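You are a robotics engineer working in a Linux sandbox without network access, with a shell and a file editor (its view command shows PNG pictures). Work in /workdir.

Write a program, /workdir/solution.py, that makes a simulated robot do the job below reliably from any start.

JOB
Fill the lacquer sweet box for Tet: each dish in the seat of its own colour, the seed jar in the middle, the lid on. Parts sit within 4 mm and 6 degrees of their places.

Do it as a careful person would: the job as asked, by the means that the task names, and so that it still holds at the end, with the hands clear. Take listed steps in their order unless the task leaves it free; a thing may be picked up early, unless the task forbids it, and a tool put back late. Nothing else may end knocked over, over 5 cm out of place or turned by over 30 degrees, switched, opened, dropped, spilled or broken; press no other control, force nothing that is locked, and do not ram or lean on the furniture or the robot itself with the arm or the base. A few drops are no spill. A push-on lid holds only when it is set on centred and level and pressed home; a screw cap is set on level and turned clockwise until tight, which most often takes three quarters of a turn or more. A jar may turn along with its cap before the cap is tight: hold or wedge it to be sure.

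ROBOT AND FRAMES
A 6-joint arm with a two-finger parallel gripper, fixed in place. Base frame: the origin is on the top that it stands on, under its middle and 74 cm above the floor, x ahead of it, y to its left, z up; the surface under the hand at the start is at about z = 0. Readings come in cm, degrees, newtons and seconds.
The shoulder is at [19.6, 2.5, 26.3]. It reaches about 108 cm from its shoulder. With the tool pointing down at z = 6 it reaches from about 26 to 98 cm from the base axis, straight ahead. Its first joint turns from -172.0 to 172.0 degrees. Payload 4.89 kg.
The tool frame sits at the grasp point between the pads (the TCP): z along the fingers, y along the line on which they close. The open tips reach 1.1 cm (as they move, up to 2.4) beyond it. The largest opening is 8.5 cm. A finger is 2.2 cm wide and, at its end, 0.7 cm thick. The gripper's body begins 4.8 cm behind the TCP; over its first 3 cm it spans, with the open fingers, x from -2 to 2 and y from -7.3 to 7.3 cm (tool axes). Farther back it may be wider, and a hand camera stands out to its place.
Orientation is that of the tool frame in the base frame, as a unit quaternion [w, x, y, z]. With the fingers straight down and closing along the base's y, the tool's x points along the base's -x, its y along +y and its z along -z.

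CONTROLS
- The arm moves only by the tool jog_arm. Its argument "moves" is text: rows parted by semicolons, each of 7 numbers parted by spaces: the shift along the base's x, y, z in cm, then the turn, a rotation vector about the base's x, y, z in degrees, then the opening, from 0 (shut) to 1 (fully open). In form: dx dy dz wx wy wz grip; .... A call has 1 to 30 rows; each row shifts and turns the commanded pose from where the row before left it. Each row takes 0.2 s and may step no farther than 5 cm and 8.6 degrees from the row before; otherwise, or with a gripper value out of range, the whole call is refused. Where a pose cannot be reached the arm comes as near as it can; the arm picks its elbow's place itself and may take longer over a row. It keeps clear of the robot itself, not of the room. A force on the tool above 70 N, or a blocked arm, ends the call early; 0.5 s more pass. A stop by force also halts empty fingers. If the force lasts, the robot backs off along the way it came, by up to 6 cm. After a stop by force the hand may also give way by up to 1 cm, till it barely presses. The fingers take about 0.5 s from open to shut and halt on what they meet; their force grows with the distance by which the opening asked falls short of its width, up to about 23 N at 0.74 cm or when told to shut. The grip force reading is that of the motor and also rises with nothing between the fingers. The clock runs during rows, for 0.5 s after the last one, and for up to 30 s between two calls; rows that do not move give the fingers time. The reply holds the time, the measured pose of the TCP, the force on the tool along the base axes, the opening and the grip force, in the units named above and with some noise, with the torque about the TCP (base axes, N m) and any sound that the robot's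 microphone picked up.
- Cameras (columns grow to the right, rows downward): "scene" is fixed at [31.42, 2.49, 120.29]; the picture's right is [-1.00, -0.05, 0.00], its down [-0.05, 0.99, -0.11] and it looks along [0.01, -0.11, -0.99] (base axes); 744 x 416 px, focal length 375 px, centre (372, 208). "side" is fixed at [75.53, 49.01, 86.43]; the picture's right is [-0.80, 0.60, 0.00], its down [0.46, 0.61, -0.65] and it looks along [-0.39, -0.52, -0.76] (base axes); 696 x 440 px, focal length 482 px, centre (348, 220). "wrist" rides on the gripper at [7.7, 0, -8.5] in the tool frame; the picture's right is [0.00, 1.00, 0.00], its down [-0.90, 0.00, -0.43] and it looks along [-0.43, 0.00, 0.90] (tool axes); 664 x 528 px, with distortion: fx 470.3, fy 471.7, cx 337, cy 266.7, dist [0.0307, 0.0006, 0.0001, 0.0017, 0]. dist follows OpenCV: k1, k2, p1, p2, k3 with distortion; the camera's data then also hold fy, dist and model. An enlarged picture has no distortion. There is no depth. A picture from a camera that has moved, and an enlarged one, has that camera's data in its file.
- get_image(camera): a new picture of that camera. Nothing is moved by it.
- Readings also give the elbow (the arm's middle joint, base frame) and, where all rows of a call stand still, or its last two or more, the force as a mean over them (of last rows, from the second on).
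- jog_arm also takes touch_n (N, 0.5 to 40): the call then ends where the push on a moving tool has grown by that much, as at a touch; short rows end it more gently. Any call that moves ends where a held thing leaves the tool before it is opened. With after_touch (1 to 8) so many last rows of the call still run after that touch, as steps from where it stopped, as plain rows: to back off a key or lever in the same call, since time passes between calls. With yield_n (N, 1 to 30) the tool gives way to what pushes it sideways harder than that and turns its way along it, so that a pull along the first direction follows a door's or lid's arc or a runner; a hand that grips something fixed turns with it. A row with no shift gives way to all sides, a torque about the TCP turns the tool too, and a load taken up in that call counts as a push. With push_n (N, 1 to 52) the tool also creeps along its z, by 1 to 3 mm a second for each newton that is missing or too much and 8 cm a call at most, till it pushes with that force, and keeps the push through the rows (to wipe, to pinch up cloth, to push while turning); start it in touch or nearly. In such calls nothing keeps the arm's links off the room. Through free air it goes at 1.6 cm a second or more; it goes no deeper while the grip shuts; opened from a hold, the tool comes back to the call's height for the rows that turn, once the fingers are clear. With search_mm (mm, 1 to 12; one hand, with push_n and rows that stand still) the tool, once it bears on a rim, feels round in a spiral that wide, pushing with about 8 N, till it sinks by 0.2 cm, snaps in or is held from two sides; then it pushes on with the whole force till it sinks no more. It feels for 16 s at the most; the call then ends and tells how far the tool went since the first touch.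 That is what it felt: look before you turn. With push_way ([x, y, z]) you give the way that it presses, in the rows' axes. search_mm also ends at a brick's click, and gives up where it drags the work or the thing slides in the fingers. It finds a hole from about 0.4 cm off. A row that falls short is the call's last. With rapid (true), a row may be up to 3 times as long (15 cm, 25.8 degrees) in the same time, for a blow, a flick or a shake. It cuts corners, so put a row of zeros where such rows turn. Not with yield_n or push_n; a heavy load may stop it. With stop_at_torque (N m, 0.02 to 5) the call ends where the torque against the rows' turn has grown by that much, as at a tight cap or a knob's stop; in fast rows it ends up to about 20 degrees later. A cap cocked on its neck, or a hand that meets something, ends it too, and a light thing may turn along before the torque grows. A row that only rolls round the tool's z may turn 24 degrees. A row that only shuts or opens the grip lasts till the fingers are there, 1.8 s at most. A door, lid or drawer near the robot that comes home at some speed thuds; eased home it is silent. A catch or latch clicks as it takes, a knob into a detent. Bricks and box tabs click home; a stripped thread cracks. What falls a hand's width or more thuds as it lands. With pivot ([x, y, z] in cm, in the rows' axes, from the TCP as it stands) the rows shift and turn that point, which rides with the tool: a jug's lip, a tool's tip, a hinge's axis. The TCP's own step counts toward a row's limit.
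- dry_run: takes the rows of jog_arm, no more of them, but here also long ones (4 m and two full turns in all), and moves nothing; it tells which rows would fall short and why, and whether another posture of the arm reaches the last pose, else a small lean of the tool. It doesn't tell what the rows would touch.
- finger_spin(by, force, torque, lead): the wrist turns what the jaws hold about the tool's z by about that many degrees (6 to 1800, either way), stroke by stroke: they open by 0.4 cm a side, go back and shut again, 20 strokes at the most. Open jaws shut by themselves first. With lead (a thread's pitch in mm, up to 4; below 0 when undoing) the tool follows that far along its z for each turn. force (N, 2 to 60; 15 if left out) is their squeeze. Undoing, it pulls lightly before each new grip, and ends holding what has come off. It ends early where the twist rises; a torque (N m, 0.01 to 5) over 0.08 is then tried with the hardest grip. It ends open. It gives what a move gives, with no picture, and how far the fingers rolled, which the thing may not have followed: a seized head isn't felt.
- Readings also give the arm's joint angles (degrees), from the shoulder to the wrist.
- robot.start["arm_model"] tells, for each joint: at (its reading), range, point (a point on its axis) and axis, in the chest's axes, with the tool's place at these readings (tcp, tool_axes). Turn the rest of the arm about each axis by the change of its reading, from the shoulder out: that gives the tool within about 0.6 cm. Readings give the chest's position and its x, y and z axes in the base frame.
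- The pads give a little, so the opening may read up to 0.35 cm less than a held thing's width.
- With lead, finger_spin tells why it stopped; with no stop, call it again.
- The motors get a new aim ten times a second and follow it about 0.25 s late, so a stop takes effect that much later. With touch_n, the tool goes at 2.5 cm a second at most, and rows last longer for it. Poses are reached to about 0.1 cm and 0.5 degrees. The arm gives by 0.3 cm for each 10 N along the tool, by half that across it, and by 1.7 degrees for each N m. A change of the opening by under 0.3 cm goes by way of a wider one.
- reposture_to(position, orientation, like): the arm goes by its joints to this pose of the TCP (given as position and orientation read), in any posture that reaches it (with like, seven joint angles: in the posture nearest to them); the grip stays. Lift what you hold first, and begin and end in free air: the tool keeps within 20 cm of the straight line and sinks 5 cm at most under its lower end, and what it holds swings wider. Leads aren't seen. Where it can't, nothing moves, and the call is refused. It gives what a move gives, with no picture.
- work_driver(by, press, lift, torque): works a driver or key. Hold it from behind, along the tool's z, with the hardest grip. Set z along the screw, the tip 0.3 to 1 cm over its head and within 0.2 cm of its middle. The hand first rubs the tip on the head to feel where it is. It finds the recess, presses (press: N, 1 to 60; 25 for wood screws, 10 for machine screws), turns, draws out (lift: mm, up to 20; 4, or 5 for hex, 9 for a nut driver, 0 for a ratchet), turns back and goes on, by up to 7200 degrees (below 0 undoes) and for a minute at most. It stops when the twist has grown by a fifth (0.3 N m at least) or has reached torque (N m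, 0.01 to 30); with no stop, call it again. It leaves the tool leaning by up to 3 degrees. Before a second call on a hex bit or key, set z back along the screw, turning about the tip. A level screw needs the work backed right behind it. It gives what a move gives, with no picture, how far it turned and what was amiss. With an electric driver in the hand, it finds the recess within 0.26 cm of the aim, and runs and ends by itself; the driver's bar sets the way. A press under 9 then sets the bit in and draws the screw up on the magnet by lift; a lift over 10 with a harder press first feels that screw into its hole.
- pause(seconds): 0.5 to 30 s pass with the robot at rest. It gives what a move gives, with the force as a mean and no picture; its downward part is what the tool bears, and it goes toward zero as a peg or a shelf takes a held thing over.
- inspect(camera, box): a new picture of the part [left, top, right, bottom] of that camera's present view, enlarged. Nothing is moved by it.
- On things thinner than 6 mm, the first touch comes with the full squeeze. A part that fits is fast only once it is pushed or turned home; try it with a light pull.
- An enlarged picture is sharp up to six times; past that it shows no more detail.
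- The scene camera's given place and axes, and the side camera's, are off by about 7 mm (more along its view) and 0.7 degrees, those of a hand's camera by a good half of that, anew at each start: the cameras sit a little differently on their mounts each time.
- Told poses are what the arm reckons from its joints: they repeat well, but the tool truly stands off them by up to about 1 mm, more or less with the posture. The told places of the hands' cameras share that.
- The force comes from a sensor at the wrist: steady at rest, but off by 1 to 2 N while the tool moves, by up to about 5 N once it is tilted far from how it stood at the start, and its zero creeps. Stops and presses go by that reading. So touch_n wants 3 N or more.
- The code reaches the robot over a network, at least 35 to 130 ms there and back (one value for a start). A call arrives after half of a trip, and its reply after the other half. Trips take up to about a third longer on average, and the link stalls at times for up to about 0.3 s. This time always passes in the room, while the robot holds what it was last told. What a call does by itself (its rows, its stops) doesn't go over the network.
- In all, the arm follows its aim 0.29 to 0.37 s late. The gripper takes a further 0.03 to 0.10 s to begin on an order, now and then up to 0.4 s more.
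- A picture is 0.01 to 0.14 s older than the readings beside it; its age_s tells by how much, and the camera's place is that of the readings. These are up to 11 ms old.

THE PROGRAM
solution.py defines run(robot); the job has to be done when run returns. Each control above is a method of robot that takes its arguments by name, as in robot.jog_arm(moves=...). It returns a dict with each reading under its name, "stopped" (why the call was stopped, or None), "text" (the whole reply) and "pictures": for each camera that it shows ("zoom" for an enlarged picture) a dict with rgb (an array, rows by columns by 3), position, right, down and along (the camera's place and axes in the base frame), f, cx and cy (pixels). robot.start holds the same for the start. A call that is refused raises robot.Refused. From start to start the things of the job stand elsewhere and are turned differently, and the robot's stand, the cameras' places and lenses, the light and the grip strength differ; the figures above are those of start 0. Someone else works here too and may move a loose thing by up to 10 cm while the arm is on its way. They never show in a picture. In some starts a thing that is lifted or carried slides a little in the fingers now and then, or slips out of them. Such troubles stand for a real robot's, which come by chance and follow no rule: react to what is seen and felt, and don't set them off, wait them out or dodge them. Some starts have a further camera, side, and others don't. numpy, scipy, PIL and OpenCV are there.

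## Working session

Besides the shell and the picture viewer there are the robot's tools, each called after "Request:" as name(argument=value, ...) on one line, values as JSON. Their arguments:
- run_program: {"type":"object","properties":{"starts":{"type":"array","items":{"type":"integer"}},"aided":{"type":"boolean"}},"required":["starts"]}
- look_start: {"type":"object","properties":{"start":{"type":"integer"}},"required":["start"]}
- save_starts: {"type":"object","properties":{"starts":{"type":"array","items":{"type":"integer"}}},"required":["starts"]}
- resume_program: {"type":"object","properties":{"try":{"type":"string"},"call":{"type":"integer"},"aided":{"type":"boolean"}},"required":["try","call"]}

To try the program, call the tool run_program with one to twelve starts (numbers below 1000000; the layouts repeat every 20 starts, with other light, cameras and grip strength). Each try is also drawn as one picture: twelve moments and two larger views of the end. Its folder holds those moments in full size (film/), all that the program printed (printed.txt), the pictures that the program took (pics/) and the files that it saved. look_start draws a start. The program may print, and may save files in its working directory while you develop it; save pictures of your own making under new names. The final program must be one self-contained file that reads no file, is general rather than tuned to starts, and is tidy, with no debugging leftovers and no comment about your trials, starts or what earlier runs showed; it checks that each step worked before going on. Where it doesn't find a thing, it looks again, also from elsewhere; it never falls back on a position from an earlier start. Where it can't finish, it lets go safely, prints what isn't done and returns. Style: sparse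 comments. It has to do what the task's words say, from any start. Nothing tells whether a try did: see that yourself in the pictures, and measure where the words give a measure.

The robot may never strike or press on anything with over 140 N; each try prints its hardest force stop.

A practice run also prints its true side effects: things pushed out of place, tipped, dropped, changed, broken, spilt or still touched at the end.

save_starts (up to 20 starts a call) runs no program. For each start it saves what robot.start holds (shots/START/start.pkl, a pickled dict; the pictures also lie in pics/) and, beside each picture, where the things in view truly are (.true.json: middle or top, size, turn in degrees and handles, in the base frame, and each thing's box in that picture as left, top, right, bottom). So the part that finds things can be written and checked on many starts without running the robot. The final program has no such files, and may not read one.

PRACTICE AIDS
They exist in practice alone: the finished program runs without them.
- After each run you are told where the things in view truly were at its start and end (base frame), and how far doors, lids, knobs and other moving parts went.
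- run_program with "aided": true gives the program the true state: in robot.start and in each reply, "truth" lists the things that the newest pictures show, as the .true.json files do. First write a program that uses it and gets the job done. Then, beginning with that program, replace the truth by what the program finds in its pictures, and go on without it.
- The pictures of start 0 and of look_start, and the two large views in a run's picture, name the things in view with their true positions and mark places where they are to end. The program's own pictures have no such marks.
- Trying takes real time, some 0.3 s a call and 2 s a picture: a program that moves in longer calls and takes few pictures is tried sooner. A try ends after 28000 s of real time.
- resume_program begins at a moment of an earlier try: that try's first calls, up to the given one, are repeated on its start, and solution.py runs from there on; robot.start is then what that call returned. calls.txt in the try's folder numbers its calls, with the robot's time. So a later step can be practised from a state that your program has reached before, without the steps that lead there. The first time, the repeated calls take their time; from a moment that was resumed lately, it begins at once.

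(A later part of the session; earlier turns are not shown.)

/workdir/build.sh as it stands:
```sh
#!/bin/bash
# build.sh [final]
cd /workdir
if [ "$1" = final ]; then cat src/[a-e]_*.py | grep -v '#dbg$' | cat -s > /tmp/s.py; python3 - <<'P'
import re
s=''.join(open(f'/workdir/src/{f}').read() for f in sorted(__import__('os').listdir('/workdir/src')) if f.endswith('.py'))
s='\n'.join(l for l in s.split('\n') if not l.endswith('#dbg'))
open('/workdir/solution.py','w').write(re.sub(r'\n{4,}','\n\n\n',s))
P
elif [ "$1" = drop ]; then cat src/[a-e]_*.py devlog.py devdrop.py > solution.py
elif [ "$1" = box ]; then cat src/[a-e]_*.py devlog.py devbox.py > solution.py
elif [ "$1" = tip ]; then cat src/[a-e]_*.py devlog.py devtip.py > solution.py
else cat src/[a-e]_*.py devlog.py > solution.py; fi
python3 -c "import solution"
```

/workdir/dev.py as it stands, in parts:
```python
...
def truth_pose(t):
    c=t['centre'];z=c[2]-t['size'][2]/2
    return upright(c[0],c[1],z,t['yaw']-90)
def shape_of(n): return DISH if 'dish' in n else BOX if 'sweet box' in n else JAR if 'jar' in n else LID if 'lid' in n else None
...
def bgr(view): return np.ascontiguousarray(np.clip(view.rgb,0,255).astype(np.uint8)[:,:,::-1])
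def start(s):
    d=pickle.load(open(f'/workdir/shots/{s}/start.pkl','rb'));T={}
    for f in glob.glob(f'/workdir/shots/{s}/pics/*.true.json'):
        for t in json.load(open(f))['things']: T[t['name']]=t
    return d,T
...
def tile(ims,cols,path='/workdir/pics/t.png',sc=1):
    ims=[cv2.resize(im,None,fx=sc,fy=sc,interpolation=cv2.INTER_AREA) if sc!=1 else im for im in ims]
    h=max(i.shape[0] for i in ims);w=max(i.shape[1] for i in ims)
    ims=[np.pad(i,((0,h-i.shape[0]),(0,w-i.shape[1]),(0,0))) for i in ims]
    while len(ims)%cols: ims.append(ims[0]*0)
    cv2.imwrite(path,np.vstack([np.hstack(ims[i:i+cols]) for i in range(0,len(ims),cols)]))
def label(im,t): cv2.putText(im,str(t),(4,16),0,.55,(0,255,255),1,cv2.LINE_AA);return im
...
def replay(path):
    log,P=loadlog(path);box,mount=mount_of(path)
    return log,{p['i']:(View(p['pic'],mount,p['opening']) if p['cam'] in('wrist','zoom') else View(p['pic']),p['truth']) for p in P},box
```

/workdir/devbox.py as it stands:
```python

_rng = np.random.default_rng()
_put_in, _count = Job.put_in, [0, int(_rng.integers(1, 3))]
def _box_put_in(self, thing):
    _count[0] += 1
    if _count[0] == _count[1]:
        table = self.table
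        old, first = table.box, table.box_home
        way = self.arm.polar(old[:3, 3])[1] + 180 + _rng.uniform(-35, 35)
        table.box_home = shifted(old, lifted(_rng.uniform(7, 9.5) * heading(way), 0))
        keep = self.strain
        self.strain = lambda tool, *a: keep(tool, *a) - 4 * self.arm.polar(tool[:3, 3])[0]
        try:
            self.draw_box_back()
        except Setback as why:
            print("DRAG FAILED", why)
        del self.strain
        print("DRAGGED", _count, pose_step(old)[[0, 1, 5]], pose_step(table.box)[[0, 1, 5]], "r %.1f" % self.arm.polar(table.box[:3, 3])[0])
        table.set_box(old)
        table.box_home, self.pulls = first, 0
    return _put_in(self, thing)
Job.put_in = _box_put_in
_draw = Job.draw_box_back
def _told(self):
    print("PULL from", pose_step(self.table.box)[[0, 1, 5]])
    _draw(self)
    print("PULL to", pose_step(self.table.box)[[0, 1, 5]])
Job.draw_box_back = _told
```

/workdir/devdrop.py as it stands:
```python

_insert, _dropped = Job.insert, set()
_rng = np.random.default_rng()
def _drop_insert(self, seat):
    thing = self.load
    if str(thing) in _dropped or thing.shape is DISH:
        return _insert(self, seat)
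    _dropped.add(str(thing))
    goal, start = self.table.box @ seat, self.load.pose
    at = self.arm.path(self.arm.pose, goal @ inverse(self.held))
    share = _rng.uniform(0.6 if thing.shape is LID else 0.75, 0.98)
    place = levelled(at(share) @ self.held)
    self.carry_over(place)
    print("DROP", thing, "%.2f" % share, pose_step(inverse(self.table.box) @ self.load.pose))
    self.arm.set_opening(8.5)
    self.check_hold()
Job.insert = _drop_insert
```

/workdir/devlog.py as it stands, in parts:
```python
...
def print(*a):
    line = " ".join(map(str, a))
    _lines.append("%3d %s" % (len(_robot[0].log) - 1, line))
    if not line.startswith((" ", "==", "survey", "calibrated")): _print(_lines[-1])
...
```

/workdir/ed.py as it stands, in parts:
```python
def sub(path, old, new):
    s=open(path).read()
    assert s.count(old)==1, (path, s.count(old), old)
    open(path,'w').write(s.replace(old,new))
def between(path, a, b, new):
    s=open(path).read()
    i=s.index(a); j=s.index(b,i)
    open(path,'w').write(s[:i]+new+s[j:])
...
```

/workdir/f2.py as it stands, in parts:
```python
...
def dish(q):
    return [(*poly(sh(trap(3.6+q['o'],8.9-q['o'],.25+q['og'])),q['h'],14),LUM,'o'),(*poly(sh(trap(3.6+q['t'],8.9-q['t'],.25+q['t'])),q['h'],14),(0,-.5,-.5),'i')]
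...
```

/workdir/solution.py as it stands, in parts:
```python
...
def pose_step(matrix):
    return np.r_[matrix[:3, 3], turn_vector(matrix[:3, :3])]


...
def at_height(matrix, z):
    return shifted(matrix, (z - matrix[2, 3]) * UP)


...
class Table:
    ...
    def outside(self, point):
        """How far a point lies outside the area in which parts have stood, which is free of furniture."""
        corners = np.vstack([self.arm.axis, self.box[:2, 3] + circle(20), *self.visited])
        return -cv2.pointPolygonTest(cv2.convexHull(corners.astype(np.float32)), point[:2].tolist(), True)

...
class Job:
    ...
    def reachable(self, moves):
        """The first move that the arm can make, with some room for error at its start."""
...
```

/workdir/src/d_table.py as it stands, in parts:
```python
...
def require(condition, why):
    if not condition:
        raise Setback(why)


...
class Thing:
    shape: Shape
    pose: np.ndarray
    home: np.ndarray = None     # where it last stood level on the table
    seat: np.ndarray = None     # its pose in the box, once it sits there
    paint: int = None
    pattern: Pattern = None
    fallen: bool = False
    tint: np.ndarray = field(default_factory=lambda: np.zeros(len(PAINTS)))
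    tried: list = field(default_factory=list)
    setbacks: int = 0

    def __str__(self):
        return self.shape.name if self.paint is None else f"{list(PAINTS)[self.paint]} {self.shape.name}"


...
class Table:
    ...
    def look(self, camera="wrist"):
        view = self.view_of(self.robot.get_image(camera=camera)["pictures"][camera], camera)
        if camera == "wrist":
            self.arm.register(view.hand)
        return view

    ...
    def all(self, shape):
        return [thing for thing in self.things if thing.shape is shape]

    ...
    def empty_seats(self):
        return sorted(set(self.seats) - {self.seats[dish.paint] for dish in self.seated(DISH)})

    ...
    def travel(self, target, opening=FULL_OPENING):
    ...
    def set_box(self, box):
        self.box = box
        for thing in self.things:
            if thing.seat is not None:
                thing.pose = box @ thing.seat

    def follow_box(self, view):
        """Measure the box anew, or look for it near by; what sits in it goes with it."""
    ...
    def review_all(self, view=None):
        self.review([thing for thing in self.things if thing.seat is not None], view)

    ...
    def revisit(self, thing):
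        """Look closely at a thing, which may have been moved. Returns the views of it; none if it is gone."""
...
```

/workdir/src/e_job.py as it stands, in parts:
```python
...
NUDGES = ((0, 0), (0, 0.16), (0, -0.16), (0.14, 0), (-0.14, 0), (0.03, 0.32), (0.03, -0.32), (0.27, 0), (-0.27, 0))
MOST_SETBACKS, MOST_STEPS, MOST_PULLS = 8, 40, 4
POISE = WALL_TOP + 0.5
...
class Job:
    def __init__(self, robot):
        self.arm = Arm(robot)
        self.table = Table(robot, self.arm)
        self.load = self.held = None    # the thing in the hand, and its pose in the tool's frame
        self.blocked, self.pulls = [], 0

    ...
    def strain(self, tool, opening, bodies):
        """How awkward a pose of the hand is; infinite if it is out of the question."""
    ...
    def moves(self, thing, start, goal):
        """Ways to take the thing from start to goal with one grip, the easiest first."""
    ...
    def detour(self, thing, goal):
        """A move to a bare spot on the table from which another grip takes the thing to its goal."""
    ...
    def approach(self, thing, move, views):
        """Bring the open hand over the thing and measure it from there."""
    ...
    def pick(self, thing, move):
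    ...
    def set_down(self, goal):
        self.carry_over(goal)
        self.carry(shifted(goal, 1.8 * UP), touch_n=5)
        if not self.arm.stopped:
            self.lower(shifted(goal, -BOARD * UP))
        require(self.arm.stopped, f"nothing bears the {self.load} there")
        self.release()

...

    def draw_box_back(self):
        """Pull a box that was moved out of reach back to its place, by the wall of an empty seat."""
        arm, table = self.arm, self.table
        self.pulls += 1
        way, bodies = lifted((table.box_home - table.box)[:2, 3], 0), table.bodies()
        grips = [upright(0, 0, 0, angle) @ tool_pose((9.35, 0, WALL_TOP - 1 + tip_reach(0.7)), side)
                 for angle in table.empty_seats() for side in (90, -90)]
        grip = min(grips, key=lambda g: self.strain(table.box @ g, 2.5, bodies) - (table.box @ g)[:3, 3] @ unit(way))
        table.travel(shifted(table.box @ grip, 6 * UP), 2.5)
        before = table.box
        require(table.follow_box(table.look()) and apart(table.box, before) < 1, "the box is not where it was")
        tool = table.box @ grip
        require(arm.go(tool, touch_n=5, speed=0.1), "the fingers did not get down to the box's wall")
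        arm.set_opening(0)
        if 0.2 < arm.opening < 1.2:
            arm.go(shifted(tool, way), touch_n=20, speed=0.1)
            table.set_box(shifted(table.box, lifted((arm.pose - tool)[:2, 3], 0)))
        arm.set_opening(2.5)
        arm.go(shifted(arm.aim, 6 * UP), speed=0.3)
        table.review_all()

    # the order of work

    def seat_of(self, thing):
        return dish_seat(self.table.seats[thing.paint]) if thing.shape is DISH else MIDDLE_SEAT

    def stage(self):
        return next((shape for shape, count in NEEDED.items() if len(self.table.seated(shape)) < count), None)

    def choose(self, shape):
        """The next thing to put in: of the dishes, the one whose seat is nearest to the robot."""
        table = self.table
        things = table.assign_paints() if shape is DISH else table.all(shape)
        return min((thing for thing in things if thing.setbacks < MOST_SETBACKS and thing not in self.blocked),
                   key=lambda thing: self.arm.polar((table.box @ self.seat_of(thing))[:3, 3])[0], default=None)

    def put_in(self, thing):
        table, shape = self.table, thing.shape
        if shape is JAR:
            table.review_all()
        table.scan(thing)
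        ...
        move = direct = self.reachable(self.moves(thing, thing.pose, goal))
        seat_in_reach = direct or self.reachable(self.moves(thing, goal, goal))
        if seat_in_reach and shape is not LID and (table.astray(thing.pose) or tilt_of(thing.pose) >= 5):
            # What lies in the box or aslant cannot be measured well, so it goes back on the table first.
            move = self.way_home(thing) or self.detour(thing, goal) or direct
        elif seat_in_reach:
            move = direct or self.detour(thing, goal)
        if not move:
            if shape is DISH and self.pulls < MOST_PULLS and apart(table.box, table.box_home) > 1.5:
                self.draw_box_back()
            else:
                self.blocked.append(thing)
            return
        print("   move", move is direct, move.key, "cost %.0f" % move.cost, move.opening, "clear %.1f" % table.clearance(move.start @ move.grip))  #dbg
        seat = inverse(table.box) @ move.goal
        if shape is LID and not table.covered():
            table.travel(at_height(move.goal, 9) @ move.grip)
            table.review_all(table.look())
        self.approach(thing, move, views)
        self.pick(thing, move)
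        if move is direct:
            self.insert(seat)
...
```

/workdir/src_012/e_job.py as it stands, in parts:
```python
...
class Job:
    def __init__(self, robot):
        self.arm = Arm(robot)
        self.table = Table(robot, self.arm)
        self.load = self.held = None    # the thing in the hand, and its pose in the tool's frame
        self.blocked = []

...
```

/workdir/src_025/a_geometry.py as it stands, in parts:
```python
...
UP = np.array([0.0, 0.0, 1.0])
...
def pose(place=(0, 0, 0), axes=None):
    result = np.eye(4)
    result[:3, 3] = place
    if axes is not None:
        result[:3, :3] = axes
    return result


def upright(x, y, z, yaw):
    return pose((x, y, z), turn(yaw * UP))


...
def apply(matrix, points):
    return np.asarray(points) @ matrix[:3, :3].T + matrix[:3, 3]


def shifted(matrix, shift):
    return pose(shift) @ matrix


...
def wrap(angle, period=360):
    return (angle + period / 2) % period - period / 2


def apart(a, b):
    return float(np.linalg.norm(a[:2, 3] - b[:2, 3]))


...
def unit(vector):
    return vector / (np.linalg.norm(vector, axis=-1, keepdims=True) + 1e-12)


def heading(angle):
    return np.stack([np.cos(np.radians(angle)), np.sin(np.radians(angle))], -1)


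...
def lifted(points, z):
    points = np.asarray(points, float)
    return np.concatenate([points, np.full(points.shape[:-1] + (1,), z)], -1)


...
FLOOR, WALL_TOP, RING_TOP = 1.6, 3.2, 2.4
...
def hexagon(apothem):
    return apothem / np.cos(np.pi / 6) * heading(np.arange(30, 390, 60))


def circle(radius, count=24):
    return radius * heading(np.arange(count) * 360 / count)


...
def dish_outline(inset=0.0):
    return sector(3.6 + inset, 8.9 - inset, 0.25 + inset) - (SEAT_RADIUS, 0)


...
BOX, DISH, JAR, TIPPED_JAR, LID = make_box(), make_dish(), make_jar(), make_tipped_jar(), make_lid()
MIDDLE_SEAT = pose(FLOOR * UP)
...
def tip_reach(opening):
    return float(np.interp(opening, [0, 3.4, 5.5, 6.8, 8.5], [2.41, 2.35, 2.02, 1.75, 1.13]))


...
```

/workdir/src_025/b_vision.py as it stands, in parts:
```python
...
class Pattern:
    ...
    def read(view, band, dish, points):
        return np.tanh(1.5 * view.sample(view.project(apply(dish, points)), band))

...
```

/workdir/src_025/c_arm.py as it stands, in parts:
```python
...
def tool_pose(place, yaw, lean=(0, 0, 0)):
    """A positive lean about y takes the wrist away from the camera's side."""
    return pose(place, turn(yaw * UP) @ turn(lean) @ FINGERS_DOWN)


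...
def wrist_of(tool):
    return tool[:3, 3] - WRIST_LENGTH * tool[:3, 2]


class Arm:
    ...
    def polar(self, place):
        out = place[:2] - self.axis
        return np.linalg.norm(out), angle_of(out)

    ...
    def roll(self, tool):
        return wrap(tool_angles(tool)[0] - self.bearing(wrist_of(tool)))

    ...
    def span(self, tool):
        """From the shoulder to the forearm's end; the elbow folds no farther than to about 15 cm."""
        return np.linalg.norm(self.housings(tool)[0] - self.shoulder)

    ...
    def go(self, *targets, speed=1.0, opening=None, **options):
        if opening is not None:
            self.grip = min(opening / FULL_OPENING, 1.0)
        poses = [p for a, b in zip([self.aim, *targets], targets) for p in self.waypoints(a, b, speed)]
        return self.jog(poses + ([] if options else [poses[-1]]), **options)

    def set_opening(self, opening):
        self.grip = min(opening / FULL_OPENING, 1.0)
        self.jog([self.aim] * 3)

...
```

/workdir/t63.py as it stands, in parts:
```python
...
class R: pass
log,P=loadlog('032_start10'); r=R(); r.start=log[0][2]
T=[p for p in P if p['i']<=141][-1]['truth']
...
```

```bash
cd /workdir; cat > t64.py <<'E'
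import sys,glob,pickle,collections
from dev import start,truth_pose,shape_of,loadlog
exec(''.join(open(f).read() for f in sorted(glob.glob(f'/workdir/src/[a-e]_*.py'))))
np.set_printoptions(precision=2,suppress=True,linewidth=200)
class R: pass
rng=np.random.default_rng(0)
def outline(th):
    o={DISH:dish_outline(),JAR:circle(2.75),LID:hexagon(10.4),BOX:hexagon(9.7)}[th.shape]
    o=np.vstack([a+(b-a)*np.linspace(0,1,8)[:,None] for a,b in zip(o,np.roll(o,-1,0))])
    return apply(th.pose,lifted(o,0))[:,:2].astype(np.float32)
def gap(a,b):
    A,B=outline(a),outline(b)
    return min(min(-cv2.pointPolygonTest(A,p.tolist(),True) for p in B),min(-cv2.pointPolygonTest(B,p.tolist(),True) for p in A))
C=collections.Counter()
for s in range(20):
    d,T=start(s); r=R(); r.start=d
    job=Job(r); tb=job.table
    if s==0: print(list(T))
    for n,t in T.items():
        sh=shape_of(n)
        if sh is BOX: tb.box=truth_pose(t)
        elif sh: th=Thing(sh,truth_pose(t)); tb.things.append(th); tb.visited.append(th.pose[:2,3])
    box=Thing(BOX,tb.box); every=list(tb.things)
    C['mingap %d'%min(gap(a,b) for a in every for b in every+[box] if a is not b)]+=1
    for k in range(25):
        th=every[rng.integers(len(every))]; old=th.pose
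        for _ in range(30):
            th.pose=shifted(old,lifted(rng.uniform(4,10)*heading(rng.uniform(0,360)),0))
            if min(gap(th,o) for o in every+[box] if o is not th)>0.8: break
        else: th.pose=old; continue
        tb.things=list(every); tb.visited.append(th.pose[:2,3])
        near=[d for d in tb.all(DISH) if apart(d.pose,th.pose)<20]
        while True:
            free=[d for d in near if job.moves(d,d.pose,d.pose)]
            if not free: break
            near=[d for d in near if d not in free]; tb.things=[t for t in tb.things if t not in free]
        C['n']+=1
        if near:
            o=min((o for o in tb.things+[box] if o is not near[0]),key=lambda o:gap(near[0],o))
            C[th.shape.name+' moved, by '+o.shape.name+(' far' if gap(near[0],o)>4 else '')]+=1
        th.pose=old; tb.visited.pop()
print(sorted(C.items()))
E
time python3 t64.py
```

```text
['lacquer sweet box', 'blue sweet dish', 'red sweet dish', 'white sweet dish', 'green sweet dish', 'pink sweet dish', 'yellow sweet dish', 'seed jar', 'lacquer lid', 'racket charging dock', 'bamboo board']Traceback (most recent call last):
  File "/workdir/t64.py", line 24, in <module>
    C['mingap %d'%min(gap(a,b) for a in every for b in every+[box] if a is not b)]+=1
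                  ~~~^^^^^^^^^^^^^^^^^^^^^^^^^^^^^^^^^^^^^^^^^^^^^^^^^^^^^^^^^^^^
  File "/workdir/t64.py", line 24, in <genexpr>
    C['mingap %d'%min(gap(a,b) for a in every for b in every+[box] if a is not b)]+=1
                      ~~~^^^^^
  File "/workdir/t64.py", line 12, in gap
    A,B=outline(a),outline(b)
        ~~~~~~~^^^
  File "/workdir/t64.py", line 8, in outline
    o={DISH:dish_outline(),JAR:circle(2.75),LID:hexagon(10.4),BOX:hexagon(9.7)}[th.shape]
      ~~~~~~~~~~~~~~~~~~~~~~~~~~~~~~~~~~~~~~~~~~~~~~~~~~~~~~~~~~~~~~~~~~~~~~~~~^^^^^^^^^^
KeyError: <dev.Shape object at 0x7f2f2e12b770>

real	0m0.641s
user	0m0.708s
sys	0m0.066s
```

```bash
cd /workdir; cat > t65.py <<'E'
from dev import *
log,V,box=replay('032_start10')
ims=[label(bgr(V[i][0]),i) for i in (60,65,139,175) if i in V]
print([i for i in V if 125<i<180])
tile(ims,2)
E
python3 t65.py
```

```text
[126, 128, 131, 138, 140, 143, 145, 147, 151, 156, 159, 162, 165, 174, 176, 179]
```

```bash
cd /workdir; sed -i 's/^from dev import start,truth_pose,shape_of,loadlog/from dev import */; /^exec/d' t64.py; sed -i '2a exec(open("/workdir/src/e_job.py").read())' t64.py; time python3 t64.py; sed -i 's/(60,65,139,175)/(60,65,128,140)/' t65.py; python3 t65.py
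```

```text
['lacquer sweet box', 'blue sweet dish', 'red sweet dish', 'white sweet dish', 'green sweet dish', 'pink sweet dish', 'yellow sweet dish', 'seed jar', 'lacquer lid', 'racket charging dock', 'bamboo board']
[('mingap 1', 4), ('mingap 2', 4), ('mingap 3', 7), ('mingap 4', 3), ('mingap 5', 1), ('mingap 6', 1), ('n', 500)]
[126, 128, 131, 138, 140, 143, 145, 147, 151, 156, 159, 162, 165, 174, 176, 179]
real	0m44.743s
user	0m44.671s
sys	0m0.098s
```

View /workdir/pics/t.png

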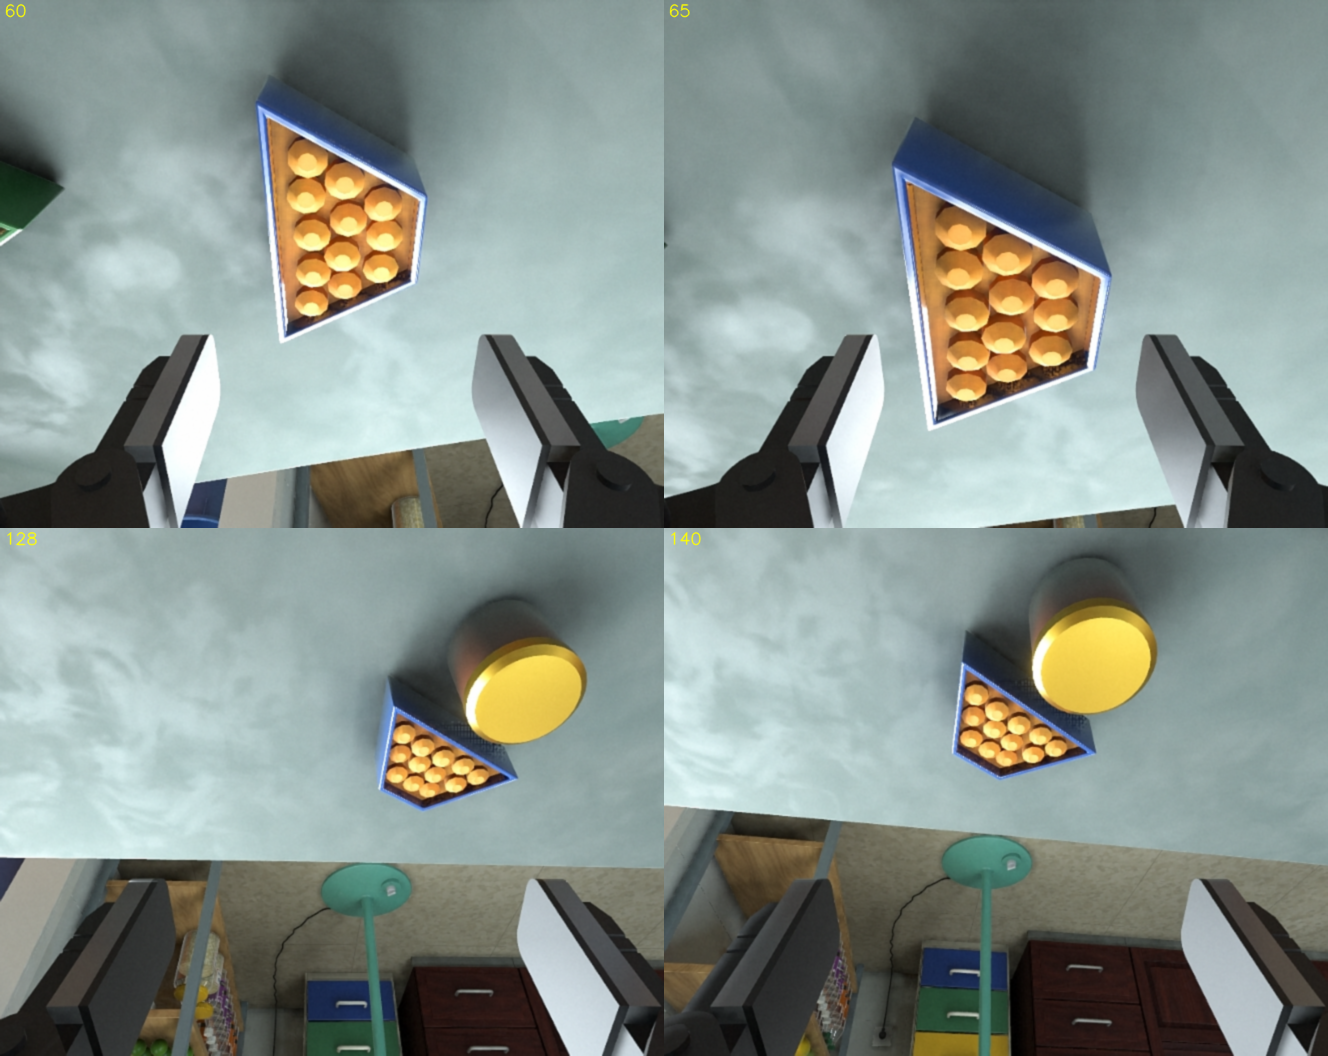

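```bash
cd /workdir; cat > t66.py <<'E'
from dev import *
exec(open("/workdir/src/e_job.py").read())
class R: pass
d,T=start(0); r=R(); r.start=d
for rad in (17,19,21,23,25):
    row=[]
    for yaw in range(0,60,10):
        job=Job(r); tb=job.table
        tb.box=upright(6+rad,0,0,yaw); tb.seats=np.arange(0,360,60); tb.visited=[np.array(p) for p in ((20,-35),(50,-50),(50,12),(32,27))]
        G=[(a,s,l,upright(0,0,0,a)@tool_pose((9.35,0,WALL_TOP-.45),s,(0,l,0))@pose((.45-tip_reach(.7))*UP)) for a in range(0,360,60) for s in (90,-90) for l in (-25,-12,0,12,25)]
        c=lambda g: job.strain(tb.box@g[3],2.5,[])+.1*abs(g[2])-.5*(tb.box@g[3])[0,3]
        g=min(G,key=c)
        row.append('(%4d %3d %3d sp %.1f r %.1f st %.0f)'%(wrap(g[0]+yaw),g[1],g[2],job.arm.span(tb.box@g[3]),job.arm.polar(wrist_of(tb.box@g[3]))[0],job.strain(tb.box@g[3],2.5,[])))
    print(rad,*row)
for x in (33,34,35,36,38): print(x, job.arm.span(tool_pose((x,-7,4.5),90)))
E
python3 t66.py
```

```text
Traceback (most recent call last):
  File "/workdir/t66.py", line 12, in <module>
    g=min(G,key=c)
  File "/workdir/t66.py", line 11, in <lambda>
    c=lambda g: job.strain(tb.box@g[3],2.5,[])+.1*abs(g[2])-.5*(tb.box@g[3])[0,3]
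                ~~~~~~~~~~^^^^^^^^^^^^^^^^^^^^
  File "<string>", line 59, in strain
TypeError: 'numpy.float64' object is not iterable
```

```bash
cd /workdir; sed -i 's/2.5,\[\])/2.5,[placed(JAR.body[0],pose((90,0,0)))])/g' t66.py; python3 t66.py
```

```text
17 (  60 -90  25 sp 19.7 r 31.4 st 0) (  10 -90  25 sp 17.5 r 29.6 st 1) (  20 -90  25 sp 18.5 r 30.4 st 1) (  30 -90  25 sp 19.2 r 31.0 st 1) (  40 -90  25 sp 19.6 r 31.4 st 0) (  50 -90  25 sp 19.8 r 31.5 st 0)
19 (   0 -90  25 sp 18.2 r 30.4 st 1) (  10 -90  25 sp 19.5 r 31.5 st 1) (  20 -90  25 sp 20.5 r 32.4 st 1) (  30 -90  25 sp 21.3 r 33.0 st 1) (  40 -90  25 sp 21.8 r 33.4 st 0) (  50 -90  25 sp 22.0 r 33.5 st 0)
21 (   0 -90   0 sp 17.4 r 30.4 st 2) (  10 -90  12 sp 18.8 r 31.4 st 1) (  20 -90  12 sp 19.2 r 31.7 st 1) (  30 -90  12 sp 19.4 r 31.8 st 1) (  40 -90  12 sp 19.3 r 31.7 st 1) ( -10 -90 -12 sp 18.5 r 31.4 st 2)
23 (   0 -90   0 sp 19.6 r 32.4 st 1) (  10 -90   0 sp 19.5 r 32.2 st 1) (  20 -90   0 sp 19.2 r 31.9 st 1) (  30 -90   0 sp 18.6 r 31.4 st 1) (  40 -90   0 sp 17.9 r 30.8 st 1) ( -10 -90   0 sp 19.5 r 32.2 st 1)
25 (   0 -90   0 sp 21.8 r 34.4 st 1) (  10 -90   0 sp 21.7 r 34.2 st 1) (  20 -90   0 sp 21.3 r 33.9 st 1) (  30 -90   0 sp 20.8 r 33.4 st 1) (  40 -90   0 sp 20.0 r 32.7 st 1) ( -10 -90   0 sp 21.7 r 34.2 st 1)
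33 14.665082862654264
34 15.7505427792263
35 16.830057502633647
36 17.90418726046123
38 20.038256340771095
```

```bash
cd /workdir; cp -r src src_032; python3 - <<'E'
from ed import *
between(J,'    def draw_box_back(self):','    # the order of work','''    def draw_box_back(self):
        """Pull a box that was moved out of reach back to its place, by the wall of an empty seat."""
        arm, table = self.arm, self.table
        way, bodies = lifted((table.box_home - table.box)[:2, 3], 0), table.bodies()
        grips = [upright(0, 0, 0, angle) @ tool_pose((9.35, 0, WALL_TOP - 0.45), side, (0, lean, 0))
                 @ pose((0.45 - tip_reach(0.7)) * UP)
                 for angle in table.empty_seats() for side in (90, -90) for lean in (0, -12, 12, -25, 25)]

        def cost(grip):
            tool = table.box @ grip
            return self.strain(tool, 2.5, bodies) - min(arm.span(tool), 21) - 0.3 * tool[:3, 3] @ unit(way)
        grip, before = min(grips, key=cost), table.box
        require(cost(grip) < np.inf, "the box is out of reach")
        table.travel(shifted(table.box @ grip, 6 * UP), 2.5)
        require(table.follow_box(table.look()) and apart(table.box, before) < 1, "the box is not where it was")
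        tool = table.box @ grip
        require(arm.go(tool, touch_n=5, speed=0.1) and arm.pose[2, 3] < tool[2, 3] + 0.3,
                "the fingers did not get down to the box's wall")
        arm.set_opening(0)
        if 0.2 < arm.opening < 1.2:
            arm.go(shifted(tool, way), touch_n=35, speed=0.1)
            table.set_box(shifted(table.box, lifted((arm.pose - tool)[:2, 3], 0)))
        arm.set_opening(2.5)
        arm.go(shifted(arm.aim, 6 * UP), speed=0.3)
        table.review_all()

    def move_aside(self, thing):
        views = self.table.revisit(thing)
        move = views and self.detour(thing, self.table.box @ MIDDLE_SEAT)
        require(move, f"the {thing} could not be moved aside")
        self.approach(thing, move, views)
        self.pick(thing, move)
        self.set_down(move.goal)

    def make_way(self, dish):
        """Move the jar or lid that crowds a dish, or the box that keeps it from its seat; False if neither does."""
        table = self.table
        crowding = [other for other in table.things
                    if other.shape is not DISH and apart(other.pose, dish.pose) < other.shape.radius + 6]
        if crowding and not self.moves(dish, dish.pose, dish.pose):
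            self.move_aside(crowding[0])
        elif apart(table.box, table.box_home) > 1.5:
            self.draw_box_back()
        else:
            return False
        return True

''')
sub(J,'''            if shape is DISH and self.pulls < MOST_PULLS and apart(table.box, table.box_home) > 1.5:
                self.draw_box_back()
            else:
                self.blocked.append(thing)
            return
''','''            thing.stalls += 1
            if shape is not DISH or thing.stalls > MOST_STALLS or not self.make_way(thing):
                self.blocked.append(thing)
            return
''')
sub(J,'MOST_SETBACKS, MOST_STEPS, MOST_PULLS = 8, 40, 4','MOST_SETBACKS, MOST_STEPS, MOST_STALLS = 8, 40, 4')
sub(J,'self.blocked, self.pulls = [], 0','self.blocked = []')
sub(D,'    setbacks: int = 0\n','    setbacks: int = 0\n    stalls: int = 0\n')
sub('devbox.py','table.box_home, self.pulls = first, 0','table.box_home = first')
E
./build.sh box; grep -n "def " src/b_vision.py | head -60
```

```text
10:    def __init__(self, picture, mount=np.eye(4), opening=None, name="wrist"):
25:    def eye(self):
28:    def project(self, points, camera=None):
39:    def pixel_size(self, point):
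42:    def inside(self, pixels, margin=3):
45:    def sees(self, points, bodies=()):
55:    def sample(self, pixels, picture=None):
61:    def colours(self, points, bodies=()):
66:def search(view, shape, centre, half, base, least, count):
114:    def __init__(self, view, shape, matrix, reach, bodies):
147:    def score(self, steps, blur):
155:    def peaks(self):
175:def fit(views, shape, start, spread, bodies=()):
182:    def profiles(reach):
219:def calibrate(views, poses):
224:    def misses(values):
233:def grid(xs, ys, z):
237:def contrast(view, points):
244:def holds_sweets(view, dish):
249:def shows_cap(view, jar):
256:def resembles(view, shape, matrix):
262:def seat_is_filled(view, seat):
272:    def __init__(self, view, dish):
280:    def band(view, dish, blur):
286:    def read(view, band, dish, points):
289:    def match(self, view, start):
297:            def misses(values):
306:    def follow(self, view, dish):
312:def surface_points(views):
320:    def energy(values):
323:    def mismatch(points):
340:def likeness(samples):
352:def wall_colours(view, dish, bodies):
362:def seat_colours(views, box):
```

```bash
cd /workdir; cat > devcrowd.py <<'E'

_put_in, _done = Job.put_in, []
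def _crowd_put_in(self, thing):
    if not _done:
        _done.append(1)
        table = self.table
        for shape, reach in ((LID, 2.65 + 1.4 + 10.4), (JAR, 2.65 + 1.3 + 2.75)):
            other = table.all(shape)[0]
            for dish, side in itertools.product(sorted(table.all(DISH), key=lambda d: apart(d.pose, table.box)), (0, 180)):
                spot = at_height(dish.pose @ upright(0, 0, 0, side) @ pose((reach, 0, 0)), 0)
                if apart(spot, table.box) < 12.3 + shape.radius or table.outside(spot[:2, 3]) > (2 if shape is JAR else 6) or any(
                        apart(spot, o.pose) < o.shape.radius + shape.radius for o in table.things if o not in (dish, other)):
                    continue
                views = table.revisit(dish)
                spot = at_height(dish.pose @ upright(0, 0, 0, side) @ pose((reach, 0, 0)), 0)
                views = table.revisit(other)
                move = self.reachable(self.moves(other, other.pose, spot))
                if move:
                    self.approach(other, move, views); self.pick(other, move); self.set_down(move.goal)
                    print("CROWDED", dish, "by", other, pose_step(spot)[[0, 1]], pose_step(dish.pose)[[0, 1, 5]])
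                    return
    return _put_in(self, thing)
Job.put_in = _crowd_put_in
_aside = Job.move_aside
def _told(self, thing):
    print("ASIDE from", pose_step(thing.pose)[[0, 1, 5]])
    _aside(self, thing)
    print("ASIDE to", pose_step(thing.pose)[[0, 1, 5]])
Job.move_aside = _told
E
sed -i 's#^elif \[ "$1" = tip \]#elif [ "$1" = crowd ]; then cat src/[a-e]_*.py devlog.py devcrowd.py > solution.py\n&#' build.sh; cat build.sh | tail -7; ./build.sh box
```

```text
P
elif [ "$1" = drop ]; then cat src/[a-e]_*.py devlog.py devdrop.py > solution.py
elif [ "$1" = box ]; then cat src/[a-e]_*.py devlog.py devbox.py > solution.py
elif [ "$1" = crowd ]; then cat src/[a-e]_*.py devlog.py devcrowd.py > solution.py
elif [ "$1" = tip ]; then cat src/[a-e]_*.py devlog.py devtip.py > solution.py
else cat src/[a-e]_*.py devlog.py > solution.py; fi
python3 -c "import solution"
```

Request:
run_program(starts=[0,16,10,7], aided=true)

```text
start 0: the program ran to its end; ended at 769 s after 386 calls; force stops 0; side effects: none; picture: runs/033_start0/film.png
truly, at the start (base frame, cm): lacquer sweet box middle [33.0, -8.0, 1.6], turned 90.0 degrees; blue sweet dish middle [56.5, -59.2, 1.8], turned -116.0 degrees; red sweet dish middle [48.7, -44.9, 1.8], turned -127.0 degrees; white sweet dish middle [52.7, -23.8, 1.8], turned -98.0 degrees; green sweet dish middle [19.8, -32.0, 2.6], turned -14.0 degrees; pink sweet dish middle [17.5, -50.0, 2.6], turned -2.0 degrees; yellow sweet dish middle [32.0, -30.8, 2.6], turned 108.0 degrees; seed jar middle [51.8, 11.6, 2.8], turned 96.0 degrees; lacquer lid middle [31.6, 26.6, 5.4], turned 89.0 degrees; racket charging dock middle [7.0, -64.0, 30.1], turned -180.0 degrees; bamboo board middle [27.5, -40.8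, 0.6], turned 85.0 degrees
truly, at the end (base frame, cm): lacquer sweet box middle [32.9, -8.0, 1.6], turned 90.0 degrees; blue sweet dish middle [26.7, -8.1, 3.4], turned -89.0 degrees; red sweet dish middle [39.2, -7.9, 3.4], turned 90.0 degrees; white sweet dish middle [36.1, -13.4, 3.4], turned 31.0 degrees; green sweet dish middle [29.7, -2.6, 3.4], turned -150.0 degrees; pink sweet dish middle [29.8, -13.4, 3.4], turned -29.0 degrees; yellow sweet dish middle [35.9, -2.4, 3.4], turned 151.0 degrees; seed jar middle [32.9, -7.9, 4.4], turned -83.0 degrees; lacquer lid middle [32.9, -7.9, 6.2], turned -150.0 degrees; bamboo board middle [27.5, -40.8, 0.6], turned 85.0 degrees; bamboo board middle [30.4, 23.1, 0.6], turned 89.0 degrees
truly, parts that move: racket key slides from 0 (shut) to 2 (open) mm: -0 at the start, -0 to -0 on the way, -0 at the end
 42 PULL from [33.04 -8.1   0.46]
 51 PULL to [24.16 -7.14  1.31]
 51 DRAGGED [1, 1] [33.04 -8.1   0.46] [24.16 -7.14  1.31] r 19.5
105 the blue dish could not be carried to its place
118 PULL from [24.16 -7.12  1.39]
127 PULL to [32.93 -8.04  0.79]
386 The box is filled and closed.
real 1022 s cpu 37 s

start 16: the program ran to its end; ended at 785 s after 411 calls; force stops 0; side effects: none; picture: runs/033_start16/film.png
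truly, at the start (base frame, cm): lacquer sweet box middle [33.0, -8.0, 1.6], turned 90.0 degrees; blue sweet dish middle [53.2, -54.7, 1.8], turned 10.0 degrees; red sweet dish middle [40.0, -39.5, 2.6], turned -90.0 degrees; white sweet dish middle [23.4, -32.7, 2.6], turned 76.0 degrees; green sweet dish middle [28.7, -48.5, 2.6], turned -80.0 degrees; pink sweet dish middle [49.7, -38.7, 1.8], turned 37.0 degrees; yellow sweet dish middle [48.7, -25.2, 1.9], turned -168.0 degrees; seed jar middle [49.2, -1.9, 2.8], turned -71.0 degrees; lacquer lid middle [32.2, 26.0, 5.4], turned 91.0 degrees; bamboo board middle [31.0, 22.5, 0.6], turned 91.0 degrees
truly, at the end (base frame, cm): lacquer sweet box middle [32.6, -7.8, 1.6], turned 88.0 degrees; blue sweet dish middle [26.4, -7.7, 3.4], turned -92.0 degrees; red sweet dish middle [38.9, -8.0, 3.4], turned 89.0 degrees; white sweet dish middle [35.7, -13.3, 3.4], turned 29.0 degrees; green sweet dish middle [29.8, -2.3, 3.4], turned -152.0 degrees; pink sweet dish middle [29.3, -13.1, 3.4], turned -31.0 degrees; yellow sweet dish middle [35.9, -2.4, 3.4], turned 148.0 degrees; seed jar middle [32.6, -7.8, 4.4], turned 167.0 degrees; lacquer lid middle [32.6, -7.7, 6.2], turned -152.0 degrees; bamboo board middle [31.0, -39.5, 0.6], turned 90.0 degrees; bamboo board middle [31.0, 22.5, 0.6], turned 91.0 degrees
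truly, parts that move: racket key slides from 0 (shut) to 2 (open) mm: -0 at the start, -0 to -0 on the way, -0 at the end
 41 PULL from [32.98 -7.83 -0.15]
 50 PULL to [ 25.71 -10.01  -0.64]
 50 DRAGGED [1, 1] [32.98 -7.83 -0.15] [ 25.71 -10.01  -0.64] r 22.1
104 the blue dish could not be carried to its place
121 PULL from [ 25.76 -10.    -0.66]
130 PULL to [32.63 -7.64 -1.82]
411 The box is filled and closed.
real 1053 s cpu 38 s

start 10: the program ran to its end; ended at 780 s after 398 calls; force stops 0; side effects: none; picture: runs/033_start10/film.png
truly, at the start (base frame, cm): lacquer sweet box middle [33.0, -3.0, 1.6], turned 90.0 degrees; blue sweet dish middle [50.9, -30.6, 1.8], turned -14.0 degrees; red sweet dish middle [28.9, -41.1, 2.6], turned -35.0 degrees; white sweet dish middle [37.2, -29.5, 2.6], turned 77.0 degrees; green sweet dish middle [46.4, -46.3, 1.8], turned -131.0 degrees; pink sweet dish middle [16.8, -41.7, 2.6], turned 99.0 degrees; yellow sweet dish middle [22.2, -27.2, 2.6], turned 132.0 degrees; seed jar middle [49.2, 3.2, 2.8], turned 172.0 degrees; lacquer lid middle [34.1, 32.0, 5.4], turned 8.0 degrees; bamboo board middle [27.1, -35.7, 0.6], turned 81.0 degrees
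truly, at the end (base frame, cm): lacquer sweet box middle [32.7, -2.8, 1.6], turned 88.0 degrees; blue sweet dish middle [26.4, -2.7, 3.4], turned -92.0 degrees; red sweet dish middle [39.0, -3.0, 3.4], turned 88.0 degrees; white sweet dish middle [35.7, -8.4, 3.4], turned 28.0 degrees; green sweet dish middle [29.8, 2.7, 3.4], turned -152.0 degrees; pink sweet dish middle [29.5, -8.2, 3.4], turned -32.0 degrees; yellow sweet dish middle [36.0, 2.5, 3.4], turned 148.0 degrees; seed jar middle [32.7, -2.8, 4.4], turned 19.0 degrees; lacquer lid middle [32.8, -2.8, 6.2], turned 148.0 degrees; bamboo board middle [31.0, 28.5, 0.6], turned 90.0 degrees; bamboo board middle [27.1, -35.7, 0.6], turned 81.0 degrees
truly, parts that move: racket key slides from 0 (shut) to 2 (open) mm: -0 at the start, -0 to -0 on the way, -0 at the end
 39 PULL from [32.85 -3.13 -0.2 ]
 48 PULL to [25.37 -3.82 -0.58]
 48 DRAGGED [1, 1] [32.85 -3.13 -0.2 ] [25.37 -3.82 -0.58] r 19.7
103 the blue dish could not be carried to its place
114 PULL from [25.38 -3.81 -0.58]
123 PULL to [32.59 -2.99 -1.79]
320 the jar is not where it was
398 The box is filled and closed.
real 1028 s cpu 37 s

start 7: the program ran to its end; ended at 826 s after 432 calls; force stops 0; side effects: none; picture: runs/033_start7/film.png
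truly, at the start (base frame, cm): lacquer sweet box middle [32.4, -8.8, 1.6], turned 87.0 degrees; blue sweet dish middle [51.6, -40.0, 1.8], turned -22.0 degrees; red sweet dish middle [47.8, -52.3, 2.1], turned -13.0 degrees; white sweet dish middle [43.7, -27.2, 2.6], turned 14.0 degrees; green sweet dish middle [27.8, -52.3, 2.6], turned -147.0 degrees; pink sweet dish middle [31.5, -39.5, 2.6], turned 90.0 degrees; yellow sweet dish middle [21.6, -31.6, 2.6], turned -161.0 degrees; seed jar middle [59.6, 3.1, 2.8], turned 110.0 degrees; lacquer lid middle [29.3, 27.0, 5.4], turned 86.0 degrees
truly, at the end (base frame, cm): lacquer sweet box middle [32.4, -8.5, 1.6], turned 87.0 degrees; blue sweet dish middle [26.1, -8.1, 3.4], turned -93.0 degrees; red sweet dish middle [38.6, -8.8, 3.4], turned 87.0 degrees; white sweet dish middle [35.1, -14.1, 3.4], turned 27.0 degrees; green sweet dish middle [29.6, -2.9, 3.4], turned -152.0 degrees; pink sweet dish middle [29.0, -13.8, 3.4], turned -33.0 degrees; yellow sweet dish middle [35.8, -3.2, 3.4], turned 147.0 degrees; seed jar middle [32.4, -8.5, 4.4], turned -73.0 degrees; lacquer lid middle [32.4, -8.5, 6.2], turned -153.0 degrees; bamboo board middle [31.0, -39.5, 0.6], turned 90.0 degrees; bamboo board middle [27.7, 24.1, 0.6], turned 86.0 degrees
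truly, parts that move: racket key slides from 0 (shut) to 2 (open) mm: -0 at the start, -0 to -0 on the way, -0 at the end
 42 PULL from [32.39 -8.6  57.17]
 51 PULL to [26.08 -4.39 57.91]
 51 DRAGGED [1, 1] [32.39 -8.6  57.17] [26.08 -4.39 57.91] r 20.6
107 the blue dish could not be carried to its place
119 PULL from [26.08 -4.39 57.94]
128 PULL to [32.29 -8.29 56.9 ]
432 The box is filled and closed.
real 1108 s cpu 42 s
```

```bash
cd /workdir; ./build.sh crowd
```

```text
(no output)
```

Request:
run_program(starts=[3,10,12,16], aided=true)

```text
start 3: the program ran to its end; ended at 659 s after 357 calls; force stops 0; side effects: none; picture: runs/034_start3/film.png
truly, at the start (base frame, cm): lacquer sweet box middle [32.4, -47.2, 1.6], turned 89.0 degrees; blue sweet dish middle [50.5, -86.8, 1.8], turned -56.0 degrees; red sweet dish middle [37.0, -83.1, 2.6], turned -91.0 degrees; white sweet dish middle [37.2, -72.6, 2.6], turned 89.0 degrees; green sweet dish middle [25.9, -71.2, 2.6], turned -157.0 degrees; pink sweet dish middle [24.2, -91.0, 2.6], turned -74.0 degrees; yellow sweet dish middle [51.5, -60.3, 1.8], turned 39.0 degrees; seed jar middle [50.1, -48.1, 2.8], turned 11.0 degrees; lacquer lid middle [33.1, -17.8, 5.4], turned -1.0 degrees; bamboo board middle [28.0, -82.9, 0.6], turned 89.0 degrees
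truly, at the end (base frame, cm): lacquer sweet box middle [32.4, -47.2, 1.6], turned 89.0 degrees; blue sweet dish middle [26.2, -47.2, 3.4], turned -91.0 degrees; red sweet dish middle [38.7, -47.4, 3.4], turned 89.0 degrees; white sweet dish middle [35.6, -52.7, 3.4], turned 29.0 degrees; green sweet dish middle [29.4, -41.8, 3.4], turned -152.0 degrees; pink sweet dish middle [29.2, -52.5, 3.4], turned -31.0 degrees; yellow sweet dish middle [35.7, -41.9, 3.4], turned 148.0 degrees; seed jar middle [32.5, -47.2, 4.4], turned 79.0 degrees; lacquer lid middle [32.5, -47.3, 6.2], turned -151.0 degrees; bamboo board middle [29.2, -15.0, 0.6], turned 93.0 degrees; bamboo board middle [28.0, -82.9, 0.6], turned 89.0 degrees
truly, parts that move: racket key slides from 0 (shut) to 2 (open) mm: -0 at the start, -0 to -0 on the way, -0 at the end
 67 CROWDED yellow dish by jar [ 47.56 -55.28] [ 51.81 -60.47 -50.7 ]
146 ASIDE from [  47.57  -55.3  -140.69]
169 ASIDE to [  50.29  -48.75 -149.89]
357 The box is filled and closed.
real 992 s cpu 50 s

start 10: the program ran to its end; ended at 754 s after 386 calls; force stops 0; side effects: none; picture: runs/034_start10/film.png
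truly, at the start (base frame, cm): lacquer sweet box middle [33.0, -3.0, 1.6], turned 90.0 degrees; blue sweet dish middle [50.9, -30.6, 1.8], turned -14.0 degrees; red sweet dish middle [28.9, -41.1, 2.6], turned -35.0 degrees; white sweet dish middle [37.2, -29.5, 2.6], turned 77.0 degrees; green sweet dish middle [46.4, -46.3, 1.8], turned -131.0 degrees; pink sweet dish middle [16.8, -41.7, 2.6], turned 99.0 degrees; yellow sweet dish middle [22.2, -27.2, 2.6], turned 132.0 degrees; seed jar middle [49.2, 3.2, 2.8], turned 172.0 degrees; lacquer lid middle [34.1, 32.0, 5.4], turned 8.0 degrees; bamboo board middle [27.1, -35.7, 0.6], turned 81.0 degrees
truly, at the end (base frame, cm): lacquer sweet box middle [33.0, -3.0, 1.6], turned 90.0 degrees; blue sweet dish middle [26.7, -3.0, 3.4], turned -90.0 degrees; red sweet dish middle [39.3, -3.0, 3.4], turned 90.0 degrees; white sweet dish middle [36.2, -8.4, 3.4], turned 30.0 degrees; green sweet dish middle [29.8, 2.4, 3.4], turned -150.0 degrees; pink sweet dish middle [29.9, -8.4, 3.4], turned -30.0 degrees; yellow sweet dish middle [36.0, 2.4, 3.4], turned 150.0 degrees; seed jar middle [33.0, -3.0, 4.4], turned 21.0 degrees; lacquer lid middle [33.0, -3.1, 6.2], turned 90.0 degrees; bamboo board middle [31.0, 28.5, 0.6], turned 90.0 degrees; bamboo board middle [27.1, -35.7, 0.6], turned 81.0 degrees
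truly, parts that move: racket key slides from 0 (shut) to 2 (open) mm: -0 at the start, -0 to -0 on the way, -0 at the end
 58 CROWDED blue dish by lid [ 54.46 -16.9 ] [  50.8   -30.88 -104.66]
 76 ASIDE from [  54.55  -16.91 -104.64]
104 ASIDE to [33.22 28.1  -0.22]
386 The box is filled and closed.
real 1096 s cpu 51 s

start 12: the program ran to its end; ended at 743 s after 399 calls; force stops 0; side effects: mut jar broken; spilled 26 ml or g; something was spilt; picture: runs/034_start12/film.png
truly, at the start (base frame, cm): lacquer sweet box middle [33.0, -8.0, 1.6], turned 90.0 degrees; blue sweet dish middle [57.4, -49.3, 1.8], turned -179.0 degrees; red sweet dish middle [40.0, -39.5, 2.6], turned -90.0 degrees; white sweet dish middle [38.3, -30.2, 2.6], turned -2.0 degrees; green sweet dish middle [52.0, -26.1, 1.8], turned -134.0 degrees; pink sweet dish middle [26.3, -42.1, 2.6], turned -102.0 degrees; yellow sweet dish middle [25.1, -29.3, 2.6], turned -174.0 degrees; seed jar middle [54.8, 0.7, 2.8], turned -44.0 degrees; lacquer lid middle [29.7, 26.4, 5.4], turned 91.0 degrees; bamboo board middle [31.0, -39.5, 0.6], turned 90.0 degrees
truly, at the end (base frame, cm): lacquer sweet box middle [33.0, -8.0, 1.6], turned 90.0 degrees; blue sweet dish middle [26.8, -8.1, 3.4], turned -90.0 degrees; red sweet dish middle [39.3, -8.1, 3.4], turned 90.0 degrees; white sweet dish middle [36.1, -13.5, 3.4], turned 30.0 degrees; green sweet dish middle [29.9, -2.6, 3.4], turned -150.0 degrees; pink sweet dish middle [29.9, -13.3, 3.4], turned -30.0 degrees; yellow sweet dish middle [36.1, -2.5, 3.4], turned 150.0 degrees; lacquer lid middle [29.7, 26.4, 5.4], turned 91.0 degrees; bamboo board middle [31.0, -39.5, 0.6], turned 90.0 degrees; bamboo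 board middle [28.6, 22.9, 0.6], turned 91.0 degrees
truly, parts that move: racket key slides from 0 (shut) to 2 (open) mm: -0 at the start, -0 to -0 on the way, -0 at the end
 63 CROWDED yellow dish by jar [ 24.36 -22.71] [ 25.03 -29.37  95.78]
204 ASIDE from [  24.4   -22.63 -174.32]
212 the jar could not be moved aside
220 the yellow dish is not where it was
399 Not in place: jar, lid
real 1179 s cpu 102 s

start 16: the program ran to its end; ended at 745 s after 387 calls; force stops 0; side effects: none; picture: runs/034_start16/film.png
truly, at the start (base frame, cm): lacquer sweet box middle [33.0, -8.0, 1.6], turned 90.0 degrees; blue sweet dish middle [53.2, -54.7, 1.8], turned 10.0 degrees; red sweet dish middle [40.0, -39.5, 2.6], turned -90.0 degrees; white sweet dish middle [23.4, -32.7, 2.6], turned 76.0 degrees; green sweet dish middle [28.7, -48.5, 2.6], turned -80.0 degrees; pink sweet dish middle [49.7, -38.7, 1.8], turned 37.0 degrees; yellow sweet dish middle [48.7, -25.2, 1.9], turned -168.0 degrees; seed jar middle [49.2, -1.9, 2.8], turned -71.0 degrees; lacquer lid middle [32.2, 26.0, 5.4], turned 91.0 degrees; bamboo board middle [31.0, 22.5, 0.6], turned 91.0 degrees
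truly, at the end (base frame, cm): lacquer sweet box middle [33.0, -8.0, 1.6], turned 90.0 degrees; blue sweet dish middle [26.7, -8.1, 3.4], turned -90.0 degrees; red sweet dish middle [39.3, -8.0, 3.4], turned 90.0 degrees; white sweet dish middle [36.3, -13.4, 3.4], turned 30.0 degrees; green sweet dish middle [29.9, -2.6, 3.4], turned -150.0 degrees; pink sweet dish middle [29.8, -13.4, 3.4], turned -30.0 degrees; yellow sweet dish middle [36.0, -2.5, 3.4], turned 150.0 degrees; seed jar middle [33.0, -8.0, 4.4], turned 0.0 degrees; lacquer lid middle [33.0, -7.9, 6.2], turned -150.0 degrees; bamboo board middle [31.0, -39.5, 0.6], turned 90.0 degrees; bamboo board middle [31.0, 22.5, 0.6], turned 91.0 degrees
truly, parts that move: racket key slides from 0 (shut) to 2 (open) mm: -0 at the start, -0 to -0 on the way, -0 at the end
 65 CROWDED yellow dish by jar [ 47.22 -18.38] [ 48.59 -24.92 101.94]
202 ASIDE from [  47.23  -18.38 -137.99]
225 ASIDE to [  50.73  -10.44 -119.85]
387 The box is filled and closed.
real 1102 s cpu 54 s
```

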